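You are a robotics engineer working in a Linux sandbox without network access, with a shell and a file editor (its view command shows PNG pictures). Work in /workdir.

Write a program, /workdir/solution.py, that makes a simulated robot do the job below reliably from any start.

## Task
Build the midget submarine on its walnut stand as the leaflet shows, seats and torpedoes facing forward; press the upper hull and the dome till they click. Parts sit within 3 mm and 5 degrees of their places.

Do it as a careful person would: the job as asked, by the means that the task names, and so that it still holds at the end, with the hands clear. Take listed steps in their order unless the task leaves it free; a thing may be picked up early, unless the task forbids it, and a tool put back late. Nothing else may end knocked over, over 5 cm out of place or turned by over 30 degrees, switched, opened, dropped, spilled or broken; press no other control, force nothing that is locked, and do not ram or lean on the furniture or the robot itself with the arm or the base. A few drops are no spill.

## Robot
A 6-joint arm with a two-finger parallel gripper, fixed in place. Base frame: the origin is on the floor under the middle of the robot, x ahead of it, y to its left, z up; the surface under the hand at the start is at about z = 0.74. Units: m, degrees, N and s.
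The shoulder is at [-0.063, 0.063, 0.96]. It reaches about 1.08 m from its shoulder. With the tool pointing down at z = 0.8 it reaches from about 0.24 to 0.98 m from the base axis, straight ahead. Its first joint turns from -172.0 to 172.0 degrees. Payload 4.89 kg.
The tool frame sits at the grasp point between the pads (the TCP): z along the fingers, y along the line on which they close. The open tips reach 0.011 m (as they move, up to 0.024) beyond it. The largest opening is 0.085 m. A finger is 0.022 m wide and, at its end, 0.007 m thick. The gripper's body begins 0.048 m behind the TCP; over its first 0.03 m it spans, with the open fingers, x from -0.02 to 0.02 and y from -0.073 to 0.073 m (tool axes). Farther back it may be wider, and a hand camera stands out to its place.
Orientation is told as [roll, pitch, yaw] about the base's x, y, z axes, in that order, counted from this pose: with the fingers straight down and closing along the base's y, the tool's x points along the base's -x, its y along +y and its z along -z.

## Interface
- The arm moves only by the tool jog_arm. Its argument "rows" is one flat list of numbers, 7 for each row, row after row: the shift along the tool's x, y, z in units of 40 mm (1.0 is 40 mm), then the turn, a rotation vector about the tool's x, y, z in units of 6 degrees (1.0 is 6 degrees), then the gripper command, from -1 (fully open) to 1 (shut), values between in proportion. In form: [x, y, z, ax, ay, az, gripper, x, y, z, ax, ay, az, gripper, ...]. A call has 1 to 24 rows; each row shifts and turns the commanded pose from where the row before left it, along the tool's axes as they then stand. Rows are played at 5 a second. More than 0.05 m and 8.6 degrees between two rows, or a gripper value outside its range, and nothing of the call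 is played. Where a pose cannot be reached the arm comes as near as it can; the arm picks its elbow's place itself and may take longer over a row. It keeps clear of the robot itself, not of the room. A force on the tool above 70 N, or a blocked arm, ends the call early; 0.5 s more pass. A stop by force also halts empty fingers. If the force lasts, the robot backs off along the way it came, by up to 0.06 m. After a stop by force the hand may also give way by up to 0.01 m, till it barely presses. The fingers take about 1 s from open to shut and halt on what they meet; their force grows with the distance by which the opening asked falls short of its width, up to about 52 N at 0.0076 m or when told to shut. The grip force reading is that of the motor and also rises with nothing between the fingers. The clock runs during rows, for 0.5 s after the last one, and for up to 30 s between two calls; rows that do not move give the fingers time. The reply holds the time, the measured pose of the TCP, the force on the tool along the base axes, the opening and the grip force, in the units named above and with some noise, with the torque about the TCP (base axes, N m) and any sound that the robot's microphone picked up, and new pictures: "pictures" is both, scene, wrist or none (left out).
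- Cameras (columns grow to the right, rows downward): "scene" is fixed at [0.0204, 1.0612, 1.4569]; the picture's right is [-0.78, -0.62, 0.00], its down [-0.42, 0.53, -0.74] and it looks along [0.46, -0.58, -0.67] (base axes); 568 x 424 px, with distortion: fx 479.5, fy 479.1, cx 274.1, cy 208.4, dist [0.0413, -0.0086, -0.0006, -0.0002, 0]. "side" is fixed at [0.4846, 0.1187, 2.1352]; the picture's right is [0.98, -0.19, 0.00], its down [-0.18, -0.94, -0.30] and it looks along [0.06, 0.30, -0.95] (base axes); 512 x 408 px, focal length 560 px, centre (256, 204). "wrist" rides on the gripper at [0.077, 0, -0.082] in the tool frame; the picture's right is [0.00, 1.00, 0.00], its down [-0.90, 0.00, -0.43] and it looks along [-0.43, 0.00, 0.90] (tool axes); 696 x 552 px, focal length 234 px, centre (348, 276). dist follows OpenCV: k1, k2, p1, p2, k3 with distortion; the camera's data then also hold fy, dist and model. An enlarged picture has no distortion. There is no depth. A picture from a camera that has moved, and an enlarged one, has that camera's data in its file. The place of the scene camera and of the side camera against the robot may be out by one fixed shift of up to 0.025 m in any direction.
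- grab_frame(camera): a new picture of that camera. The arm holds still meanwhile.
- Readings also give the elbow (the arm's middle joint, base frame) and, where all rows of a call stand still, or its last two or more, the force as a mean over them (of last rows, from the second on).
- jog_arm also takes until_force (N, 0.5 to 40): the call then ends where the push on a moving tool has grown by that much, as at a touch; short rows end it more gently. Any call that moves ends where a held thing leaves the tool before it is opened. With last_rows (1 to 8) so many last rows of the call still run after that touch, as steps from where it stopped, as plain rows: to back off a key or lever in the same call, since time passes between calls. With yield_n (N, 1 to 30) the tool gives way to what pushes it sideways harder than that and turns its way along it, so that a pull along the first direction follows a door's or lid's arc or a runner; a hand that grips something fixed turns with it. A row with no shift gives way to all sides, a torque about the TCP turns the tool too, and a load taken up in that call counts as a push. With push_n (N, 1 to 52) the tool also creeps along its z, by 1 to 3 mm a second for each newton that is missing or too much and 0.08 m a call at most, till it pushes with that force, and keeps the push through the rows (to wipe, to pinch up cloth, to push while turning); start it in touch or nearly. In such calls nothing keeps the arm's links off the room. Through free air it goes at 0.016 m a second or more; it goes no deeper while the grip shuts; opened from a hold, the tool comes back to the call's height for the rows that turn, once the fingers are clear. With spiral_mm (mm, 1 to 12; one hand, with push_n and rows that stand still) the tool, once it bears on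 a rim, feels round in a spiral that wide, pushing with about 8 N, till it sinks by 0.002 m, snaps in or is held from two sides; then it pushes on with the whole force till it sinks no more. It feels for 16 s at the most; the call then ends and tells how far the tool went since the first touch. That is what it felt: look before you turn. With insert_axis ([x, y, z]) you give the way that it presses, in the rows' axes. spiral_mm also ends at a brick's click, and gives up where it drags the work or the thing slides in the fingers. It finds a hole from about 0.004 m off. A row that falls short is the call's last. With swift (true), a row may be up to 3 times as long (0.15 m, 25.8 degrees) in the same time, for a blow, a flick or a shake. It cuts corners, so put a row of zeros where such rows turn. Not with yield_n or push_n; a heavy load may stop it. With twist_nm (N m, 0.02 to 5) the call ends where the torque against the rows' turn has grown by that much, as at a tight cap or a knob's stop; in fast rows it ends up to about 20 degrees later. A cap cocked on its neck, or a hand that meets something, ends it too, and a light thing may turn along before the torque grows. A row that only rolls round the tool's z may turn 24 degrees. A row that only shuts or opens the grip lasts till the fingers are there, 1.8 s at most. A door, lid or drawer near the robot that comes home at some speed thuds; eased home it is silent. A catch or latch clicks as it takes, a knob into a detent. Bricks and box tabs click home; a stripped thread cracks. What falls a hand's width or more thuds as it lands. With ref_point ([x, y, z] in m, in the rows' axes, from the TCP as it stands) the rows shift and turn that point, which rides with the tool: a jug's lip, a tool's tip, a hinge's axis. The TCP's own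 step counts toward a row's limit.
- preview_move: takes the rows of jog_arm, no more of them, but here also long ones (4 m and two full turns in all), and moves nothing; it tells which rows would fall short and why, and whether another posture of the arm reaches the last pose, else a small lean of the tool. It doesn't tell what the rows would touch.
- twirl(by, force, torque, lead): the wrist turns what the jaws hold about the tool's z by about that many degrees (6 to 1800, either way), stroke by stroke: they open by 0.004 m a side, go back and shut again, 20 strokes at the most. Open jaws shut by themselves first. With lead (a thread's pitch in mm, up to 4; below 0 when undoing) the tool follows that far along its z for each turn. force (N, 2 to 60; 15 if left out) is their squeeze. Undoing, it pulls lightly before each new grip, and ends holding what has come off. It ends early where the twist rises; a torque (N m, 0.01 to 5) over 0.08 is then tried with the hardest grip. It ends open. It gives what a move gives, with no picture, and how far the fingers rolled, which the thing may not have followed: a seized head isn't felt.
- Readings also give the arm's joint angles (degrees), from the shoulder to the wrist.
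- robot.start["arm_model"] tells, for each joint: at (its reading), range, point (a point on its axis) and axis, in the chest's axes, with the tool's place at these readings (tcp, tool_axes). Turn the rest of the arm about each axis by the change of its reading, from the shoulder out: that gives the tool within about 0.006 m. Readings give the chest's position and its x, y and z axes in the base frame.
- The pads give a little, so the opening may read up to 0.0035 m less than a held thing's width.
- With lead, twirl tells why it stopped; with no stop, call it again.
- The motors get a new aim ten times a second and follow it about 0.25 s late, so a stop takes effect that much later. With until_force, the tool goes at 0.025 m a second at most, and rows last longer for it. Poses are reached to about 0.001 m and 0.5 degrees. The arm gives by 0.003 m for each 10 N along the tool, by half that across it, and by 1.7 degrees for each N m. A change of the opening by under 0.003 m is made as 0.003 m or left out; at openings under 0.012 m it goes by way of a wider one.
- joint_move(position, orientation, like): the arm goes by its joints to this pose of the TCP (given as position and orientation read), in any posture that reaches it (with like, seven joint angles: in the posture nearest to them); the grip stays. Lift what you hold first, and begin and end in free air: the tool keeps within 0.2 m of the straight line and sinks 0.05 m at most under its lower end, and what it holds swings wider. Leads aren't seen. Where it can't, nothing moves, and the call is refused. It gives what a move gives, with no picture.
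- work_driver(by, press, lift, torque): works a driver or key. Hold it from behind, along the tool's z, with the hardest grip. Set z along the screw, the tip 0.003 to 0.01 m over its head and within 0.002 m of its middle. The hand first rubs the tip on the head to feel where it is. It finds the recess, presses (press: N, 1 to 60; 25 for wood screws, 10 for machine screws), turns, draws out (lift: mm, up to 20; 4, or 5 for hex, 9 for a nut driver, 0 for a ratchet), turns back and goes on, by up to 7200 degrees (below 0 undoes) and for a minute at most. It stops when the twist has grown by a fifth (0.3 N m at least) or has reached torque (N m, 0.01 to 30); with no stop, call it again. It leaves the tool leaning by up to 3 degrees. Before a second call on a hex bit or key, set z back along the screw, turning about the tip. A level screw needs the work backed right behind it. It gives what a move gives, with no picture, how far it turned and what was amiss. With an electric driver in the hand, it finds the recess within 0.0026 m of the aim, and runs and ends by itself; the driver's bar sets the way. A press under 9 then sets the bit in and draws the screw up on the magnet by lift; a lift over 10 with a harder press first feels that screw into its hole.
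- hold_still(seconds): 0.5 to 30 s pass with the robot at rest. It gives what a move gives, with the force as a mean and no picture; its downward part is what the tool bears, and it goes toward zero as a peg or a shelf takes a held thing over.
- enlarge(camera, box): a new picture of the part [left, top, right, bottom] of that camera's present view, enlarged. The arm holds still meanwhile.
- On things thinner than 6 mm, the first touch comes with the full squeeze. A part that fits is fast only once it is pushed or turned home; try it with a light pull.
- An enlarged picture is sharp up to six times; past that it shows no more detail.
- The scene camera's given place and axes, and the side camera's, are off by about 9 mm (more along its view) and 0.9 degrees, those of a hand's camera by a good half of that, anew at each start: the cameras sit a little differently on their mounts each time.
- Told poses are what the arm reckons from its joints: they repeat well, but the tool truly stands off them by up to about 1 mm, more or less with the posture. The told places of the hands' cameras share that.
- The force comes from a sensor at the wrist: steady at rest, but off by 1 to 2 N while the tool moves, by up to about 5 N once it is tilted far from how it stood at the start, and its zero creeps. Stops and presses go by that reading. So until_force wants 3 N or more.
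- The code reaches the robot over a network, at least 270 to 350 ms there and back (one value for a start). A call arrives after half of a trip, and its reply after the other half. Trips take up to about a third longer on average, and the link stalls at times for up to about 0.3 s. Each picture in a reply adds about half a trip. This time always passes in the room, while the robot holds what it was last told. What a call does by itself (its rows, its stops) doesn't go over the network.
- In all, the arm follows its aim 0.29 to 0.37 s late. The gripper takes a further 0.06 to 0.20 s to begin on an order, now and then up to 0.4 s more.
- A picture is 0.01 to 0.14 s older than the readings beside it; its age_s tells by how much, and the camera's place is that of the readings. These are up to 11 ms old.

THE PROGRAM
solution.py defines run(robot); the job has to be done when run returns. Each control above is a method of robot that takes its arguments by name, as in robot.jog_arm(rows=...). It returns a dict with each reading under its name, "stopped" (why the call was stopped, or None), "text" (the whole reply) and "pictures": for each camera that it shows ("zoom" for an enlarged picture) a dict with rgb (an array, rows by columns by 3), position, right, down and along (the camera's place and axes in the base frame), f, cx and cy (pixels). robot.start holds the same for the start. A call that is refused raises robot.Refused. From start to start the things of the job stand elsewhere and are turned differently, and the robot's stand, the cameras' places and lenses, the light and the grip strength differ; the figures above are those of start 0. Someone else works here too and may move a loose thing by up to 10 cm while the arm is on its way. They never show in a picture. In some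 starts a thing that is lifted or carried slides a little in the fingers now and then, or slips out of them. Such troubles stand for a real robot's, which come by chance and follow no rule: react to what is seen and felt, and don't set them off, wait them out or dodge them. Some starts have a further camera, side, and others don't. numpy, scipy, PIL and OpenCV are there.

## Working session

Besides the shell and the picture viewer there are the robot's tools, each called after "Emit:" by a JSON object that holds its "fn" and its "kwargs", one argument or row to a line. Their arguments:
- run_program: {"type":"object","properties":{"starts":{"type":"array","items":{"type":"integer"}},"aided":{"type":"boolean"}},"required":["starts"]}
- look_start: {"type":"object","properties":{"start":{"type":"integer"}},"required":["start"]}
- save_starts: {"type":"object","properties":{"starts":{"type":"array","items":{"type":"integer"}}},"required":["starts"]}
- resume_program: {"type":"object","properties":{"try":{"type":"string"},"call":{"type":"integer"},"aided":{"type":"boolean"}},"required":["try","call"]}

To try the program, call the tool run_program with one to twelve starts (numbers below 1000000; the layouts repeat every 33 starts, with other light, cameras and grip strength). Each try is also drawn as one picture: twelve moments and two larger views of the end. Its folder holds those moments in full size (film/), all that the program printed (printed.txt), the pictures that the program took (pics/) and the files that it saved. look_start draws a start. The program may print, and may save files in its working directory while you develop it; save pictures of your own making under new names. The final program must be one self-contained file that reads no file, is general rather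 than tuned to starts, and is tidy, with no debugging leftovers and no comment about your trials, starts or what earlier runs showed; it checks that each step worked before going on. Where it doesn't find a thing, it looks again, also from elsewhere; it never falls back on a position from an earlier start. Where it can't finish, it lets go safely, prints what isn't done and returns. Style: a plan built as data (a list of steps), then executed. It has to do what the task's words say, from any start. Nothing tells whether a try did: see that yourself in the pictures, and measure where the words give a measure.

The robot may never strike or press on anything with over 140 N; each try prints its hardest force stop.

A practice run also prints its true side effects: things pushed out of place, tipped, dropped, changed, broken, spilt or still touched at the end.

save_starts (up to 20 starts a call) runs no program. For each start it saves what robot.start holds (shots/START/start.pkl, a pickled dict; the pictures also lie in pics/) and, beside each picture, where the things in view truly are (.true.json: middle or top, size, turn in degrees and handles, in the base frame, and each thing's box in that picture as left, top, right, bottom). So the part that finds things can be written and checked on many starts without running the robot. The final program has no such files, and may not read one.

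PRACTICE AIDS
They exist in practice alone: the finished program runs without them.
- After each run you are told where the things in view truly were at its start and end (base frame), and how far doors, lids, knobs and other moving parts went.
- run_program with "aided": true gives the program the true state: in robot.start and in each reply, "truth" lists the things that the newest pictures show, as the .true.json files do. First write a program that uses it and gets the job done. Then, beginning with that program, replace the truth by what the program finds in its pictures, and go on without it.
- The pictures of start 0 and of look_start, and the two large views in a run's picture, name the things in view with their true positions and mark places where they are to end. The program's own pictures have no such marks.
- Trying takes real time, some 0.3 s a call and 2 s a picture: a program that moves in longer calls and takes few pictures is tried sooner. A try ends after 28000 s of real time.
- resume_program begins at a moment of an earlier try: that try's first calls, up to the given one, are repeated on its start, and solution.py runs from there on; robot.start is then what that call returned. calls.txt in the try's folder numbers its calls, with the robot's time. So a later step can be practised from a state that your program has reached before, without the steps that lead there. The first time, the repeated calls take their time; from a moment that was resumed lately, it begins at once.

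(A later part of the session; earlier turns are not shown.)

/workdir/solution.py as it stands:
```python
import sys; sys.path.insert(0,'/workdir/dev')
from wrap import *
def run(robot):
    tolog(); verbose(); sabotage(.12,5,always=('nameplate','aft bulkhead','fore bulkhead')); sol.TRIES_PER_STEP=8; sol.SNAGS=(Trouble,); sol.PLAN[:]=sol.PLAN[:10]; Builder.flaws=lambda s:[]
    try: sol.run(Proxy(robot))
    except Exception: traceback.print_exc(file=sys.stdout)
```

```bash
cd /workdir && ls && cat dev/q.sh dev/p.sh build.sh && wc -l src/*.py
```

```text
build.sh
dev
pics
runs
shots
solution.py
src
start0
#!/bin/bash
# just the troubles of a run
/workdir/dev/p.sh $1 ${2:-130} "^    (sight|measure|align|square|load|held|SLID)|checkpoint|^  (in|press|seated|rocked|RESULT|force)|^TAKE.*final 1|ODD|^   #" | sed -E 's/ tip .*#/ #/'
#!/bin/bash
# print a run's log without the noise; third argument: further pattern to leave out
d=$(ls -d /workdir/runs/${1}); sed 's/the force on the tool changed by.*got//' $d/log.txt | grep -v "stopped in row [0-9]*:  \[\]" | grep -Ev "${3:-xxxxx}" | sed -E 's/\[ +/[/g; s/ +\]/]/g; s/([0-9.]) +/\1 /g' | cut -c1-${2:-200}
#!/bin/bash
# concatenates src into dev/sol.py (for development) 
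cd /workdir; cat src/*.py > dev/sol.py
    18 src/00_head.py
   265 src/10_geom.py
   191 src/20_kit.py
   182 src/30_arm.py
   198 src/40_camera.py
   106 src/50_fit.py
   322 src/55_search.py
    69 src/58_ground.py
    79 src/60_plan.py
   109 src/65_world.py
   273 src/70_holds.py
    96 src/75_pilot.py
   313 src/80_scout.py
   198 src/85_hands.py
   167 src/90_build.py
  2586 total
```

```bash
cd /workdir && cp solution.py dev/solution_sab_035.py; cp dev/solution_v033.py solution.py; ls -d runs/* 2>/dev/null | tail; ls -d */ | head -30
```

```text
runs/034_start3352
runs/034_start3353
runs/035_start3333
runs/035_start3336
runs/035_start3344
runs/035_start3345
runs/035_start3346
runs/035_start3349
runs/035_start3352
runs/035_start3353
dev/
pics/
runs/
shots/
src/
start0/
```

```bash
cd /workdir && cat dev/solution_sab_035.py; dev/q.sh 035_start3353 170 | tail -70
```

```text
import sys; sys.path.insert(0,'/workdir/dev')
from wrap import *
def run(robot):
    tolog(); verbose(); sabotage(.12,5,always=('nameplate','aft bulkhead','fore bulkhead')); sol.TRIES_PER_STEP=8; sol.SNAGS=(Trouble,); sol.PLAN[:]=sol.PLAN[:10]; Builder.flaws=lambda s:[]
    try: sol.run(Proxy(robot))
    except Exception: traceback.print_exc(file=sys.stdout)
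  stock taken t=117 cpu=55
DROP nameplate at [150. -65. 60.] #72
nameplate: it slipped out of the fingers
    seek nameplate 0.74 [150. -65. 12.] tilt 0
  stock taken t=223 cpu=68
DROP motor at [-105. 22. 115.] #202
motor: it slipped out of the fingers
    seek motor 0.84 [-103. 6. 29.] tilt 108
  stock taken t=507 cpu=93
TAKE motor final 0 cost 13.2 w 23.2 open 33/33 tilt 48>60 #264 t=540
engine: it has slid too far in the fingers
  stock taken t=774 cpu=126
TAKE battery final 0 cost 14.9 w 27.2 open 37/37 tilt 0>0 #436 t=939
TAKE battery final 0 cost 9.7 w 27.2 open 37/37 tilt 45>45 #455 t=994
DROP bulkhead at [-80. 76. 141.] #584
fore bulkhead: it slipped out of the fingers
    seek bulkhead 0.81 [-64. 106. 2.] tilt 89
  stock taken t=1388 cpu=201
TAKE bulkhead final 0 cost 21.5 w 31.9 open 37/42 tilt 0>0 #647 t=1434
TAKE bulkhead final 0 cost 9.9 w 39.0 open 49/49 tilt 44>31 #667 t=1512
TAKE bulkhead final 0 cost 8.4 w 39.0 open 49/49 tilt 38>15 #695 t=1588
TAKE bulkhead final 0 cost 10.9 w 39.0 open 49/49 tilt 44>31 #716 t=1647
TAKE bulkhead final 0 cost 10.4 w 39.0 open 49/49 tilt 44>31 #744 t=1727
TAKE bulkhead final 0 cost 8.2 w 39.0 open 49/49 tilt 34>15 #771 t=1797
TAKE bulkhead final 0 cost 8.2 w 39.0 open 49/49 tilt 23>31 #799 t=1872
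Not done: fore bulkhead.
```

```bash
cd /workdir && cat src/70_holds.py src/85_hands.py
```

```text
# ---------------------------------------------------------------- choosing how to hold a part

FRONT_CELL, FRONT_CORNER = 0.5, np.array([-70.0, 0.0])
FAIR_BITE, CORNER_BITE = 1.8, 3.0
CORNER = 9.3  # how far off their middle the pads take a part that only their corners can get at
SIDE_ROOM = 5.0  # what the hand likes to have between itself and anything tall beside it
REGRASP_COST, HARD = 5.0, 18.0
HOVER = 32.0  # how far back along the fingers the hand waits before it takes a part


@lru_cache(maxsize=None)
def hand_front(opening, margin):
    """Over the tool's x and |y|: how far along its z the hand reaches, kept clear by a margin."""
    x, y = np.meshgrid(np.arange(380), np.arange(180), indexing="ij")
    cells = (np.stack([x, y], -1) + 0.5) * FRONT_CELL + FRONT_CORNER
    front = np.full(x.shape, -1e4, np.float32)
    for solid in gripper(opening).solids:
        under = ((cells >= solid.low[:2]) & (cells <= solid.high[:2])).all(-1)
        lift = np.where(np.abs(solid.normals[:, 2]) < 1e-6, 1e-6, solid.normals[:, 2])
        levels = -(cells[under] @ solid.normals[:, :2].T + solid.offsets) / lift
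        top, bottom = levels[:, lift > 0].min(1), levels[:, lift < 0].max(1)
        front[under] = np.maximum(front[under], np.where(top >= bottom, top, -1e4))
    if not margin:
        return front

    def widened(front, by):
        return cv2.dilate(front, np.ones((2 * round(by / FRONT_CELL) + 1,) * 2)) + 0.7 * by

    return np.maximum(widened(front, margin), widened(np.where(front < -45, front, -1e4), 4 * margin))


def advance(tools, points, front):
    """How far each tool may go along its z before the hand meets a point."""
    room = np.full(len(tools), 99.0)
    for first in range(0, len(tools) if len(points) else 0, 100):
        some = tools[first:first + 100].astype(np.float32)
        local = (points.astype(np.float32) - some[:, None, :3, 3]) @ some[:, :3, :3]
        i = np.clip((local[..., 0] - FRONT_CORNER[0]) / FRONT_CELL, 0, front.shape[0] - 1).astype(int)
        j = np.minimum(np.abs(local[..., 1]) / FRONT_CELL, front.shape[1] - 1).astype(int)
        room[first:first + 100] = (local[..., 2] - front[i, j]).min(1)
    return room


def along_z(tools, distances):
    tools = tools.copy()
    tools[..., :3, 3] += tools[..., :3, 2] * np.asarray(distances)[..., None]
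    return tools


# The tool's frames about a part, with the span by which the TCP may go on from each: from the least
# that bites on a corner, by way of the least that bites fairly, to the most that is of use.
Holds = namedtuple("Holds", "frames width least fair most cost")


def holds_by(kind, grips):
    rows = []
    for axis, width, patches, cost in grips:
        centre, tip = np.mean([patch.mean(0) for patch in patches], 0), tip_depth(width)
        corner_cost = 0.3 if kind.axle is None else 2.0
        wider = kind.fine_skin[np.abs((kind.fine_skin - centre) @ axis) > width / 2 + 0.7]
        for degrees, flip, aside in itertools.product(range(0, 360, 15), (0, 180), (0, -CORNER, CORNER)):
            tool = shift(centre) @ swing(Y, axis) @ turn(Y, degrees) @ turn(Z, flip) @ shift(aside, 0, 0)
            depths = [local[np.abs(local[:, 0]) < 10.5, 2] for local in (carry(inverse(tool), patch) for patch in patches)]
            if all(map(len, depths)):
                corner, first, last = np.max([np.percentile(some, (0, 10, 100)) for some in depths], 0)
                least = min(corner + CORNER_BITE, first + FAIR_BITE) - tip
                most = min(np.clip(last + 1, first + 7, first + 18) - tip,
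                           advance(tool[None], wider, hand_front(round(width), 0))[0] - 0.6,
                           advance(tool[None], kind.fine_skin, hand_front(min(round(width + 2.5), 85), 0))[0] - 0.6)
                if most >= least:
                    rows.append((tool, width, least, first + FAIR_BITE - tip, most, cost + bool(aside) * corner_cost))
    return Holds(*map(np.array, zip(*rows)))


@lru_cache(maxsize=None)
def holds_of(kind):
    return holds_by(kind, kind.grips)


def pinches(thing):
    """Makeshift grips on whatever stands out farthest to two sides of a part as it lies."""
    skin = thing.kind.fine_skin
    for yaw in range(0, 180, 15):
        axis = carry(turn(Z, yaw), X) @ thing.pose[:3, :3]
        along = skin @ axis - ((skin @ axis).max() + (skin @ axis).min()) / 2
        patches = [(skin - np.outer(along, axis))[side * along > along.max() - 1] for side in SIDES]
        if along.max() < FULL_OPENING / 2 - 3:
            yield Grip(axis, 2 * along.max(), patches, 2 + 3 * cdist(*patches).min() / along.max())


Rating = namedtuple("Rating", "cost depth opening")


def rate_holds(bench, linkage, thing, holds, poses, jaws, way=-Z):
    """For each pose of a part and each hold: the cost, the depth and the opening of the free hand.

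    The part comes or leaves along the way.
    """
    tools = poses[:, None] @ holds.frames
    rating = Rating(*np.full((3, *tools.shape[:2]), np.inf))
    tilt = np.degrees(np.arccos(np.clip(-tools[..., 2, 2], -1, 1)))
    i, h = np.nonzero(tilt < 80)
    tools, tilt = tools[i, h], tilt[i, h]
    deepest = along_z(tools, holds.most[h])
    _, slack, housings = linkage.solve(deepest)
    housings = np.concatenate([housings, housings[:, :3] - HOVER * tools[:, None, :3, 2]], 1)
    possible = (linkage.reaches(deepest, 2) & linkage.reaches(along_z(tools, holds.least[h] - jaws.retreat), 2)
                & linkage.reaches(shift(-30 * way) @ deepest, 2))
    possible[possible] = bench.clearance(housings[possible], 80, thing).min(1, initial=80) > 72
    camera_ahead = np.maximum(tools[:, :2, 0] @ way[:2], 0)
    camera_under = np.maximum(-tools[:, 2, 0] - 0.77, 0)
    base = (holds.cost[h] + (tilt / 32) ** 2 + (tilt / 62) ** 8 + np.exp(-np.maximum(slack, 0) / 8)
            + 1.5 * camera_ahead + 60 * camera_under)
    over_ground = -0.3 if thing.kind.thin else 0.7
    points = bench.obstacles(carry(poses[0], thing.kind.shape.middle), thing)
    for width in np.unique(holds.width):
        rows = np.flatnonzero(possible & (holds.width[h] == width))
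        shut = np.minimum.reduce([advance(shift(-back * way) @ tools[rows], points, hand_front(round(width), 1))
                                  for back in (0, 10)] + [holds.most[h[rows]]])
        roomy = advance(tools[rows], points, hand_front(min(round(width + 4), FULL_OPENING), SIDE_ROOM)) + SIDE_ROOM
        for gap, extra in jaws.gaps if len(rows) else ():
            opening = min(round(width + 2 * gap), FULL_OPENING)
            depth = np.minimum(shut, advance(tools[rows], points, hand_front(opening, 1)))
            corners = np.r_[gripper(opening).corners, gripper(round(width)).corners]
            placed = corners @ tools[rows, :3, :3].transpose(0, 2, 1) + deepest[rows, None, :3, 3]
            above = placed[..., 2] - ground_level(bench.mat, placed) - np.where(corners[:, 2] < -45, 6, over_ground)
            depth = np.minimum(depth, holds.most[h[rows]] - above.min(1) / tools[rows, 2, 2])
            spare = depth - holds.fair[h[rows]]
            cramped = np.clip((depth - roomy) / 60, 0, 0.17)
            cost = base[rows] + extra + cramped + (np.maximum(5 - spare, 0) / 4) ** 2 + 5 * (spare < 0)
            cost[depth < holds.least[h[rows]]] = np.inf
            better = cost < rating.cost[i[rows], h[rows]]
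            for column, values in zip(rating, (cost, depth, np.full(len(rows), opening))):
                column[i[rows[better]], h[rows[better]]] = values[better]
    return rating


# What the free jaws need: a choice of (room on each side of the part, cost), and a run back along the fingers.
Jaws = namedtuple("Jaws", "gaps retreat")
PICK = Jaws(((5, 0), (2.5, 0.5), (1.3, 2)), 30)
PICK_ANEW = Jaws(PICK.gaps[:2], 30)
RELEASE = Jaws(((3, 0), (1.8, 0.3)), 12)
BERTH = box((-200, 180), (-25, 105), 0)
LEANS = [carry(turn(axis, degrees), -Z) for axis in (X, Y, -X, -Y) for degrees in (15, 30, 45, 60, 90)]

# One carry of a part: where it is taken to be, the hold with its width and the bite that it can spare, where
# it goes (None for any free spot), and the openings before and after.
Carry = namedtuple("Carry", "source hold width spare goal opening release final cost")


def variants(kind, pose, degrees=10):
    """Poses that differ only by a turn about the part's axle, one of them with its y level."""
    if kind.axle is None:
        return [pose]
    R, across = pose[:3, :3], np.cross(kind.axle, Y)
    if abs(R[2] @ kind.axle) < 0.99:
        pose = pose @ turn(kind.axle, np.degrees(np.arctan2(-R[2] @ Y, R[2] @ across)))
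    return [pose @ turn(kind.axle, roll) for roll in np.arange(0, 360, degrees)]


def steady_downs(kind):
    return [down for down, margin in sorted(kind.footings, key=lambda footing: -footing[1])[:6] if margin > 14]


def lay_bys(bench, thing, downs):
    """For a few free spots on the mat, the poses in which a part would lie there with these sides down."""
    kind, pitch = thing.kind, 4.0
    cells = mat_cells(bench.mat, pitch)

    def cell_of(points):
        index = (carry(inverse(bench.mat), points)[..., :2] + MAT[:2]) / pitch
        return tuple(np.clip(index[..., k], 0, cells.shape[1 - k] - 1).astype(int) for k in (1, 0))

    free = np.pad(np.ones(np.subtract(cells.shape[:2], 2), np.uint8), 1)
    taken = [other.points for other in bench.others(thing)]
    for points in taken + [carry(stand.pose, BERTH) for stand in bench.things if stand.kind is STAND]:
        cv2.fillConvexPoly(free, cv2.convexHull(np.int32(cell_of(points)[::-1]).T), 0)
    room = pitch * cv2.distanceTransform(free, cv2.DIST_L2, 5)
    worth = np.minimum(room, 70) - np.abs(np.linalg.norm(cells[..., :2], axis=2) - 700) / 12
    found = []
    for _ in range(3):
        spot = cells[np.unravel_index(worth.argmax(), worth.shape)]
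        worth[np.linalg.norm(cells - spot, axis=2) < 110] = -np.inf
        poses = [shift(spot + Z * ((kind.outermost - kind.shape.middle) @ down).max()) @ turn(Z, yaw)
                 @ swing(down, -Z) @ shift(-kind.shape.middle) for down in downs for yaw in range(0, 360, 15)]
        if poses := [pose for pose in poses if room[cell_of(carry(pose, kind.coarse_skin))].min() > 8]:
            found.append(np.array(poses))
    return found


def lean_tos(bench, thing):
    """For a thin plate, which gives little hold while it lies flat: the poses in which it would lean on an end of the mat."""
    kind, tip, poses = thing.kind, turn(X, -14), []
    upright, face = swing(np.eye(3)[np.argmin(kind.shape.high - kind.shape.low)], Y), carry(tip, Y)
    for side, y, twin in itertools.product(SIDES, (-130, -30, 70), kind.twins) if kind.thin else ():
        pose = tip @ upright @ twin
        pose = shift(0, 0, -MAT[2] - carry(pose, kind.shape.corners)[:, 2].min()) @ pose
        gap = -(carry(pose, kind.shape.corners) @ face).max()
        pose = bench.mat @ shift(side * MAT[0], y, 0) @ turn(Z, 90 * side) @ shift(0, (gap - 0.6) / face[1], 0) @ pose
        if bench.clearance(carry(pose, kind.coarse_skin) + 20 * Z, 20, thing).min() > 19:
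            poses.append(pose)
    return poses


def misgivings(bench, tools, whim):
    """Added costs of taking a part with the tool in these poses.

    Poses like those that have missed cost more, and the whim adds chance, so that what has failed is
    not chosen again and again.
    """
    cost = whim * np.sin(2 * np.sum(tools[..., :3, 1:3] * RANDOM.normal(size=(3, 2)), (-2, -1))) ** 2
    for miss in bench.misses:
        unlike = 2 - np.abs(tools[..., :3, 1] @ miss[:3, 1]) - tools[..., :3, 2] @ miss[:3, 2]
        cost += 2 * np.exp(-unlike / 0.08) * (np.linalg.norm(tools[..., :3, 3] - miss[:3, 3], axis=-1) < 40)
    return cost


def plan_carry(bench, linkage, thing, goals, way, whim=0.0):
    """The first carry of the cheapest way to one of the goals.

    Where the hand cannot turn the part far enough in one go, it is laid down and taken anew; where
    that is hard too, it is set down aslant so that it rights itself.
    """
    def rate(poses, *how):
        return rate_holds(bench, linkage, thing, holds, poses, *how)

    def cheapest(option):
        return (take.cost.min(0) + option[0].min(0)).min()

    kind, holds = thing.kind, holds_of(thing.kind)
    sources = np.array(variants(kind, thing.pose))
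    take, put = rate(sources, PICK), rate(goals, RELEASE, way)
    take.cost[:] += misgivings(bench, sources[:, None] @ holds.frames, whim)
    if take.cost.min() == np.inf:
        return plan_rescue(bench, linkage, thing, whim)
    options = [(put.cost, put, goals, True)]
    if cheapest(options[0]) > REGRASP_COST + 1:
        stages = [(rate(poses, PICK_ANEW), poses) for poses in lay_bys(bench, thing, steady_downs(kind))]
        stages += [(rate(pose[None], PICK_ANEW), pose[None]) for pose in lean_tos(bench, thing)]
        onward = put.cost.min(0)
        for _ in range(3):
            costs = [rating.cost + REGRASP_COST + (rating.cost + onward).min(1, keepdims=True) for rating, _ in stages]
            onward = np.min([onward] + [cost.min(0) for cost in costs], axis=0)
        options += [(cost, *stage, False) for cost, stage in zip(costs, stages)]
    if min(map(cheapest, options)) > HARD:
        margin = max([0] + [margin for down, margin in kind.footings if down[2] < -0.99])
        for poses in lay_bys(bench, thing, LEANS):
            rating, lean = rate(poses, PICK_ANEW), np.degrees(np.arccos(poses[:, 2, 2:3]))
            options.append((rating.cost + REGRASP_COST + lean / 7 + 30 * (lean > margin - 8), rating, poses, False))
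    cost, put, goals, final = min(options, key=cheapest)
    turned = np.arccos(np.clip((np.einsum("aij,bij->ab", sources[:, :3, :3], goals[:, :3, :3]) - 1) / 2, -1, 1))
    facing = (sources[:, None] @ holds.frames)[..., :3, 0] @ bench.mat[:3, 1]
    total = (take.cost + 0.15 * facing)[:, None] + cost + 0.1 * turned[..., None]
    s, g, h = np.unravel_index(total.argmin(), total.shape)
    if total[s, g, h] == np.inf:
        return plan_rescue(bench, linkage, thing, whim)
    depth = min(take.depth[s, h], put.depth[g, h])
    return Carry(sources[s], along_z(holds.frames[h], depth), holds.width[h], depth - holds.fair[h], goals[g],
                 take.opening[s, h], put.opening[g, h], final, total[s, g, h])


def plan_rescue(bench, linkage, thing, whim):
    """A carry that just draws a part out of a tight spot, by any grip at all."""
    holds = holds_by(thing.kind, [*thing.kind.grips, *pinches(thing)])
    take = rate_holds(bench, linkage, thing, holds, thing.pose[None], PICK, np.zeros(3))
    cost = take.cost[0] + misgivings(bench, thing.pose @ holds.frames, whim)
    if cost[h := cost.argmin()] == np.inf:
        raise Trouble("there is no way to hold it")
    depth = take.depth[0, h]
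    return Carry(thing.pose, along_z(holds.frames[h], depth), holds.width[h], depth - holds.fair[h], None,
                 take.opening[0, h], None, False, cost[h])


# ---------------------------------------------------------------- taking and placing

SQUEEZE = 8.0
TOUCH, LIGHT_TOUCH = 5.0, 3.8
PULL, WEDGE_FORCE, CLICK_FORCE = 8.0, 28.0, 56.0
TRIES = [0.55 * np.sqrt(k) * np.array([np.cos(2.4 * k), np.sin(2.4 * k), 0]) for k in range(12)]
# The cradle arms clasp the pillars without any play. So the arms of one side go down beside the pillars
# and bear on them while the others are lowered: (across, up, roll in degrees) from the first touch.
ROCKING = ((-1, 2.4, 2), (-1, -1.3, 2), (3, -1.3, 2), (3, -2.6, 2), (3, -2.6, -1), (0, -2.6, 0))


class Fitter:
    """Takes parts and puts them in their places."""

    def __init__(self, scout):
        self.scout, self.pilot, self.bench, self.arm = scout, scout.pilot, scout.bench, scout.arm

    def take(self, thing, plan):
        arm, back, makeshift = self.arm, shift(0, 0, -HOVER), plan.goal is None
        thing.pose = plan.source
        arm.set_opening(plan.opening)
        self.pilot.travel(thing.pose @ plan.hold @ back)
        with contextlib.suppress(*[Trouble] * (makeshift or not self.scout.in_view(thing))):
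            self.scout.sight(thing, padded(thing.points, 10))
        tool = thing.pose @ plan.hold
        arm.settle(tool @ back, tool[:3, 2], np.zeros((1, 3)), min(0.9, (plan.opening - plan.width) / 6))
        if arm.feel(tool, TOUCH, 5) and (tool - arm.pose)[:3, 3] @ tool[:3, 2] > max(plan.spare - 2, 1.2):
            self.miss(tool, "the fingers met something on their way")
        arm.set_opening(0 if makeshift else plan.width - SQUEEZE)
        if not min(plan.width - 2.5, 2.5 if makeshift else 99) < arm.opening < plan.width + 1.5:
            self.miss(tool, "the fingers did not close on it")
        off = inverse(tool) @ arm.pose
        self.bench.things.remove(thing)
        arm.load, arm.hold = thing, plan.hold @ shift(off[0, 3], 0, off[2, 3]) @ frame(spin(spin_vector(off) * Y))
        if arm.feel(self.lift_off([Z, -tool[:3, 2]] if makeshift else [Z]), PULL, 4):
            self.let_go(plan.opening)
            self.miss(tool, "it is stuck")

    def miss(self, tool, reason):
        """Gives up taking a part with the tool in this pose."""
        self.bench.misses.append(tool)
        raise Trouble(reason)

    def lift_off(self, ways):
        """A pose up to a finger's length along one of the ways, where the hand and its load have the most room."""
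        poses = np.array([shift(way * length) @ self.arm.aim for way in ways for length in range(6, 29, 2)])
        gaps = self.pilot.gaps(poses, 8).reshape(len(ways), -1)
        worth = gaps.round() + 3 * np.minimum.accumulate(np.minimum(gaps + 1, 0), 1)
        return poses[np.argmax(worth + np.linspace(0, 0.5, gaps.shape[1]))]

    def carry_aside(self, thing, plan):
        self.take(thing, plan)
        if plan.goal is None:
            self.put_back()
        else:
            self.set_down(plan.goal, plan.release)

    def stand_off(self, tool, way, least):
        """How far back along the way the hand and its load are clear of everything."""
        distances = least + np.arange(0, 60, 3.0)
        poses = np.array([shift(-way * distance) @ tool for distance in distances])
        return distances[np.argmax(np.minimum(self.pilot.gaps(poses, 8), 7.5) + 99 * self.arm.linkage.reaches(poses, 2))]

    def insert(self, step, carrier, local):
        """Feels the load into its place, from a little to one side whenever it lands on the rim.

        A load that twice stops at the same depth in its guide is home, too: it has slid in the fingers.
        """
        arm, corners, stops = self.arm, self.arm.load.kind.outermost, []
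        way = carrier.pose[:3, :3] @ step.way
        ahead = corners @ local[:3, :3].T @ step.way
        leading = corners[ahead > ahead.max() - step.depth - 0.5]
        back = shift(-way * self.stand_off(carrier.pose @ local @ arm.hold, way, step.depth + 7))
        self.pilot.travel(back @ carrier.pose @ local @ arm.hold)
        for k, offset in enumerate(TRIES):
            if k % 3 == 0:
                if self.scout.sight_load(k / len(TRIES)):
                    self.check_hold(carrier.pose @ local, way)
                self.scout.sight(carrier, padded(carry(carrier.pose @ local, corners), 25))
            tool = shift(carry(swing(Z, way), offset)) @ carrier.pose @ local @ arm.hold
            arm.settle(back @ tool, way, carry(inverse(arm.hold), 0.6 * leading + 0.4 * leading.mean(0)),
                       0.35 + np.ptp(leading, axis=0).max() / 1200)
            short = self.seat(step, tool, way)
            if short < (5 if step.click else 2) or any(abs(short - stop) < 0.8 for stop in stops):
                return
            stops += [short] * int(short < min(step.depth - 2.5, 7) and not step.rock)
            if arm.feel(back @ tool, PULL, 4):
                return
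        raise Trouble("it does not go into its place")

    def seat(self, step, tool, way):
        """Lowers the load and, if it has entered its guide, pushes it home; returns by how much it stays short."""
        def short(pose):
            return (tool - pose)[:3, 3] @ way

        arm, free = self.arm, self.arm.force
        arm.feel(shift(way * (4 if step.push else -0.5)) @ tool, TOUCH if step.push else LIGHT_TOUCH, 1.5)
        if short(arm.pose) > step.depth - 2.5 or not step.push:
            return short(arm.pose)
        for side in SIDES * 2 if step.rock else ():
            top = short(arm.pose)
            self.rock(step.rock, side)
            if short(arm.press(way, 12, free, 3)) < max(top - 0.6, 1):
                arm.press(way, WEDGE_FORCE, free, 3)
                return 0.0
        return short(arm.press(way, 9, free, short(arm.pose) + 1.5))

    def rock(self, pivot, side):
        arm, poses = self.arm, [self.arm.aim]
        for across, up, roll in ROCKING:
            goal = arm.load_pose @ shift(0, side * across, up) @ about(pivot, turn(X, side * roll)) @ arm.hold
            poses += arm.line(poses[-1], goal, 0.7, 0.5) + [goal]
        arm.play(poses[1:], rest=1)

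    def point_at(self, *spots):
        """Brings the shut fingers over the easiest of some spots; returns the tool's pose that touches it."""
        arm, over = self.arm, shift(0, 0, 12)
        tools = np.array([spot @ turn(Z, yaw) @ frame(DOWN) @ shift(0, 0, -tip_depth(0))
                          for spot in spots for yaw in (0, 90, 180, 270)])
        joints = arm.linkage.solve(np.r_[[arm.pose], tools])[0]
        room = np.minimum(self.pilot.gaps(over @ tools, 10, 2), self.pilot.gaps(shift(0, 0, 4) @ tools, 10, 2) + 6)
        tool = tools[np.argmax(room + 99 * arm.linkage.reaches(over @ tools) - np.abs(joints[1:] - joints[0]).max(1) / 400)]
        self.pilot.travel(self.pilot.raised(tool, self.bench.top() + 15))
        arm.set_opening(0)
        self.pilot.travel(over @ tool)
        arm.settle(over @ tool, -Z, np.zeros((1, 3)), 0.6)
        return tool

    def click(self, spot):
        """Presses down at a spot till it clicks."""
        arm, tool = self.arm, self.point_at(spot)
        free = arm.force
        if arm.feel(shift(0, 0, -8) @ tool, TOUCH, 1.5):
            arm.press(-Z, CLICK_FORCE, free, 8)
        arm.move(shift(0, 0, 25) @ arm.aim, step=12)

    def right(self, hull):
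        """Brings a boat that heels over back onto an even keel, by a push on its higher cradle or torpedo."""
        arm, rise = self.arm, hull.pose[2, 1]
        side = np.sign(rise)
        laden = any(side * carry(inverse(hull.pose), rider.middle)[1] > 40 for rider in hull.riders)
        x, y, radius = (10, CRADLE_Y, 9.08) if laden else (60, CRADLE_Y + 11, 1.5)
        axle = hull.pose @ shift(x, side * y, -15.3)
        tool = self.point_at(*(axle @ turn(X, -side * lean) @ shift(0, 0, radius) for lean in (10, 15, 22)))
        arm.feel(shift(0, 0, -(y + 6) * abs(rise)) @ tool, 20, 1)
        arm.move(arm.aim @ shift(0, 0, -20), step=10)

    def rate_hold(self, poses, way=-Z):
        """What it would cost to set the load into each pose, held as it is."""
        arm = self.arm
        holds = Holds(*map(np.array, ([arm.hold], [arm.opening], [-1.0], [-1.0], [0.0], [0.0])))
        return rate_holds(self.bench, arm.linkage, arm.load, holds, poses, RELEASE, way).cost[:, 0]

    def check_hold(self, goal, way):
        if self.rate_hold(goal[None], way)[0] == np.inf:
            raise Trouble("it has slid too far in the fingers")

    def set_down(self, goal, opening):
        arm, above = self.arm, shift(0, 0, 20)
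        self.pilot.travel(above @ goal @ arm.hold)
        with contextlib.suppress(Trouble):
            self.scout.sight_load()
        if not arm.feel(shift(0, 0, -6) @ goal @ arm.hold, LIGHT_TOUCH, 2):
            arm.feel(shift(0, 0, -25) @ arm.aim, LIGHT_TOUCH, 2)
        self.let_go(opening)

    def put_back(self):
        """Lays the load on a free spot or where it was taken from, or else straight down."""
        arm, load, opening = self.arm, self.arm.load, self.arm.opening + 6
        places = lay_bys(self.bench, load, steady_downs(load.kind)) + lay_bys(self.bench, load, [-arm.load_pose[2, :3]])
        costs = [np.minimum(self.rate_hold(poses), 99) + 0.3 * k for k, poses in enumerate(places)]
        places, costs = places + [load.pose[None]], costs + [np.array([20])]
        for k in np.argsort([cost.min() for cost in costs]):
            with contextlib.suppress(Trouble):
                if arm.load:
                    self.set_down(places[k][costs[k].argmin()], opening)
        if arm.load:
            arm.feel(shift(0, 0, -400) @ arm.aim, LIGHT_TOUCH, 5)
            self.let_go(opening)

    def let_go(self, opening):
        arm, thing = self.arm, self.arm.load
        thing.pose, arm.load = arm.load_pose, None
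        self.bench.things.append(thing)
        arm.set_opening(opening)
        backs = along_z(np.tile(arm.aim, (9, 1, 1)), -np.linspace(HOVER, 0, 9))
        arm.move(backs[np.argmax(np.r_[arm.linkage.reaches(backs[:-1], 2), True])], step=8)

    def withdraw(self):
        """Empties the hand and takes it out from among the things."""
        arm = self.arm
        if arm.load:
            self.put_back()
        elif self.pilot.gaps(arm.pose[None], 10)[0] < 10:
            arm.set_opening(max(arm.asked, arm.opening + 5))
            arm.feel(arm.aim @ shift(0, 0, -HOVER), 15, 5)
```

```bash
cd /workdir && for s in 3349 3352 3346 3333 3336 3344 3345; do echo "=== $s"; dev/q.sh 035_start$s 150 | grep -A40 "DROP bulkhead" | head -32; done
```

```text
=== 3349
DROP bulkhead at [-175. 112. 141.] #429
aft bulkhead: it slipped out of the fingers
    seek bulkhead 0.91 [-213. 226. -8.] tilt 89
    seek dome 0.32 [335. -243. 3.] tilt 161
    seek dome 0.33 [366. -238. 8.] tilt 150
    seek dome 0.14 [-73. 45. 61.] tilt 6
    seek dome 0.17 [348. -220. 4.] tilt 160
  stock taken t=1320 cpu=414
TAKE bulkhead final 0 cost 11.0 w 39.0 open 49/49 tilt 29>46 #512 t=1393
TAKE bulkhead final 0 cost 10.1 w 39.0 open 49/49 tilt 45>31 #564 t=1527
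TAKE bulkhead final 0 cost 10.1 w 39.0 open 49/49 tilt 44>31 #592 t=1603
TAKE bulkhead final 0 cost 10.1 w 39.0 open 49/49 tilt 44>31 #619 t=1673
TAKE bulkhead final 0 cost 11.0 w 39.0 open 49/49 tilt 29>46 #646 t=1743
TAKE bulkhead final 0 cost 8.4 w 39.0 open 49/49 tilt 10>46 #675 t=1823
TAKE bulkhead final 0 cost 10.5 w 39.0 open 49/49 tilt 44>31 #703 t=1899
TAKE bulkhead final 0 cost 7.7 w 39.0 open 49/49 tilt 24>31 #730 t=1968
TAKE bulkhead final 0 cost 10.2 w 39.0 open 49/49 tilt 45>31 #749 t=2016
Not done: fore bulkhead.
=== 3352
DROP bulkhead at [-216. 129. 141.] #544
aft bulkhead: it slipped out of the fingers
    seek bulkhead 0.63 [-269. 271. 8.] tilt 38
  stock taken t=1346 cpu=211
TAKE bulkhead final 0 cost 48.9 w 31.9 open 42/42 tilt 32>45 #631 t=1449
TAKE bulkhead final 0 cost 9.4 w 4.3 open 14/14 tilt 27>32 #652 t=1525
TAKE bulkhead final 0 cost 10.1 w 39.0 open 49/49 tilt 45>30 #681 t=1603
TAKE bulkhead final 0 cost 10.9 w 39.0 open 49/49 tilt 29>46 #708 t=1676
fore bulkhead: the bulkhead is not where it was
  stock taken t=1767 cpu=283
TAKE bulkhead final 0 cost 11.1 w 39.0 open 49/49 tilt 44>30 #772 t=1819
TAKE bulkhead final 0 cost 12.6 w 39.0 open 49/49 tilt 45>30 #799 t=1892
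TAKE bulkhead final 0 cost 11.8 w 39.0 open 49/49 tilt 30>46 #826 t=1963
TAKE bulkhead final 0 cost 10.9 w 39.0 open 49/49 tilt 44>30 #847 t=2027
Not done: fore bulkhead.
=== 3346
DROP bulkhead at [-80. 77. 141.] #506
fore bulkhead: it slipped out of the fingers
    seek bulkhead 0.78 [-67. 102. 11.] tilt 103
  stock taken t=1322 cpu=213
TAKE bulkhead final 0 cost 21.6 w 31.9 open 42/42 tilt 13>29 #566 t=1363
TAKE bulkhead final 0 cost 10.0 w 39.0 open 49/49 tilt 44>30 #587 t=1442
TAKE bulkhead final 0 cost 10.1 w 39.0 open 49/49 tilt 44>30 #607 t=1499
TAKE bulkhead final 0 cost 8.2 w 39.0 open 49/49 tilt 23>30 #634 t=1572
TAKE bulkhead final 0 cost 10.2 w 39.0 open 49/49 tilt 44>30 #653 t=1623
TAKE bulkhead final 0 cost 10.2 w 39.0 open 49/49 tilt 44>30 #673 t=1682
TAKE bulkhead final 0 cost 11.1 w 39.0 open 49/49 tilt 29>46 #693 t=1741
Not done: fore bulkhead.
=== 3333
DROP bulkhead at [-214. 121. 141.] #344
aft bulkhead: it slipped out of the fingers
    seek bulkhead 0.71 [-250. 198. 6.] tilt 173
  stock taken t=836 cpu=128
TAKE bulkhead final 0 cost 55.7 w 4.3 open 14/14 tilt 36>60 #406 t=880
TAKE bulkhead final 0 cost 21.6 w 39.0 open 49/49 tilt 31>60 #435 t=973
TAKE bulkhead final 0 cost 9.8 w 39.0 open 49/49 tilt 44>30 #482 t=1114
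TAKE bulkhead final 0 cost 10.1 w 39.0 open 49/49 tilt 44>30 #510 t=1189
TAKE bulkhead final 0 cost 10.1 w 39.0 open 49/49 tilt 44>30 #537 t=1261
TAKE bulkhead final 0 cost 10.5 w 39.0 open 49/49 tilt 44>30 #564 t=1332
TAKE bulkhead final 0 cost 8.2 w 39.0 open 49/49 tilt 35>15 #591 t=1402
TAKE bulkhead final 0 cost 10.8 w 39.0 open 49/49 tilt 44>30 #613 t=1466
TAKE bulkhead final 0 cost 9.1 w 39.0 open 49/49 tilt 37>15 #641 t=1543
TAKE bulkhead final 0 cost 8.3 w 39.0 open 49/49 tilt 21>30 #669 t=1618
Not done: fore bulkhead.
=== 3336
DROP bulkhead at [-173. 104. 141.] #502
aft bulkhead: it slipped out of the fingers
    seek bulkhead 0.86 [-170. 115. 2.] tilt 89
  stock taken t=1177 cpu=183
TAKE bulkhead final 0 cost 20.1 w 31.9 open 42/42 tilt 0>0 #561 t=1216
TAKE bulkhead final 0 cost 10.2 w 39.0 open 49/49 tilt 44>30 #582 t=1292
aft bulkhead: it slipped out of the fingers
    seek bulkhead 0.92 [-403. -130. -9.] tilt 88
    seek bulkhead 0.85 [-326. 150. 16.] tilt 0
  stock taken t=1431 cpu=229
TAKE bulkhead final 0 cost 10.2 w 39.0 open 49/49 tilt 44>30 #693 t=1540
TAKE bulkhead final 0 cost 10.6 w 39.0 open 49/49 tilt 44>30 #712 t=1589
TAKE bulkhead final 0 cost 10.2 w 39.0 open 49/49 tilt 44>30 #740 t=1667
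TAKE bulkhead final 0 cost 10.6 w 39.0 open 49/49 tilt 44>30 #767 t=1738
TAKE bulkhead final 0 cost 10.9 w 39.0 open 49/49 tilt 29>46 #794 t=1809
TAKE bulkhead final 0 cost 11.0 w 39.0 open 49/49 tilt 29>46 #822 t=1885
TAKE bulkhead final 0 cost 12.9 w 39.0 open 49/49 tilt 29>46 #849 t=1957
TAKE bulkhead final 0 cost 12.7 w 39.0 open 49/49 tilt 44>30 #876 t=2028
Not done: fore bulkhead.
=== 3344
DROP bulkhead at [-94. 77. 141.] #490
aft bulkhead: it slipped out of the fingers
    seek bulkhead 0.32 [-325. 150. 16.] tilt 0
  stock taken t=1250 cpu=233
aft bulkhead: there is no way to hold it
  stock taken t=1351 cpu=249
aft bulkhead: there is no way to hold it
  stock taken t=1455 cpu=268
aft bulkhead: there is no way to hold it
  stock taken t=1558 cpu=287
aft bulkhead: there is no way to hold it
  stock taken t=1662 cpu=304
aft bulkhead: there is no way to hold it
  stock taken t=1766 cpu=325
aft bulkhead: there is no way to hold it
  stock taken t=1866 cpu=343
aft bulkhead: there is no way to hold it
Not done: aft bulkhead, fore bulkhead.
=== 3345
DROP bulkhead at [-93. 71. 141.] #429
aft bulkhead: it slipped out of the fingers
    seek bulkhead 0.30 [-110. 59. 37.] tilt 100
  stock taken t=1076 cpu=170
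aft bulkhead: there is no way to hold it
    seek bulkhead 0.24 [-110. 59. 37.] tilt 99
  stock taken t=1243 cpu=207
aft bulkhead: there is no way to hold it
  stock taken t=1369 cpu=224
aft bulkhead: there is no way to hold it
    seek bulkhead 0.35 [-325. 150. 17.] tilt 0
  stock taken t=1512 cpu=258
aft bulkhead: there is no way to hold it
  stock taken t=1625 cpu=272
aft bulkhead: there is no way to hold it
  stock taken t=1724 cpu=286
aft bulkhead: there is no way to hold it
  stock taken t=1820 cpu=301
aft bulkhead: there is no way to hold it
Not done: aft bulkhead, fore bulkhead.
```

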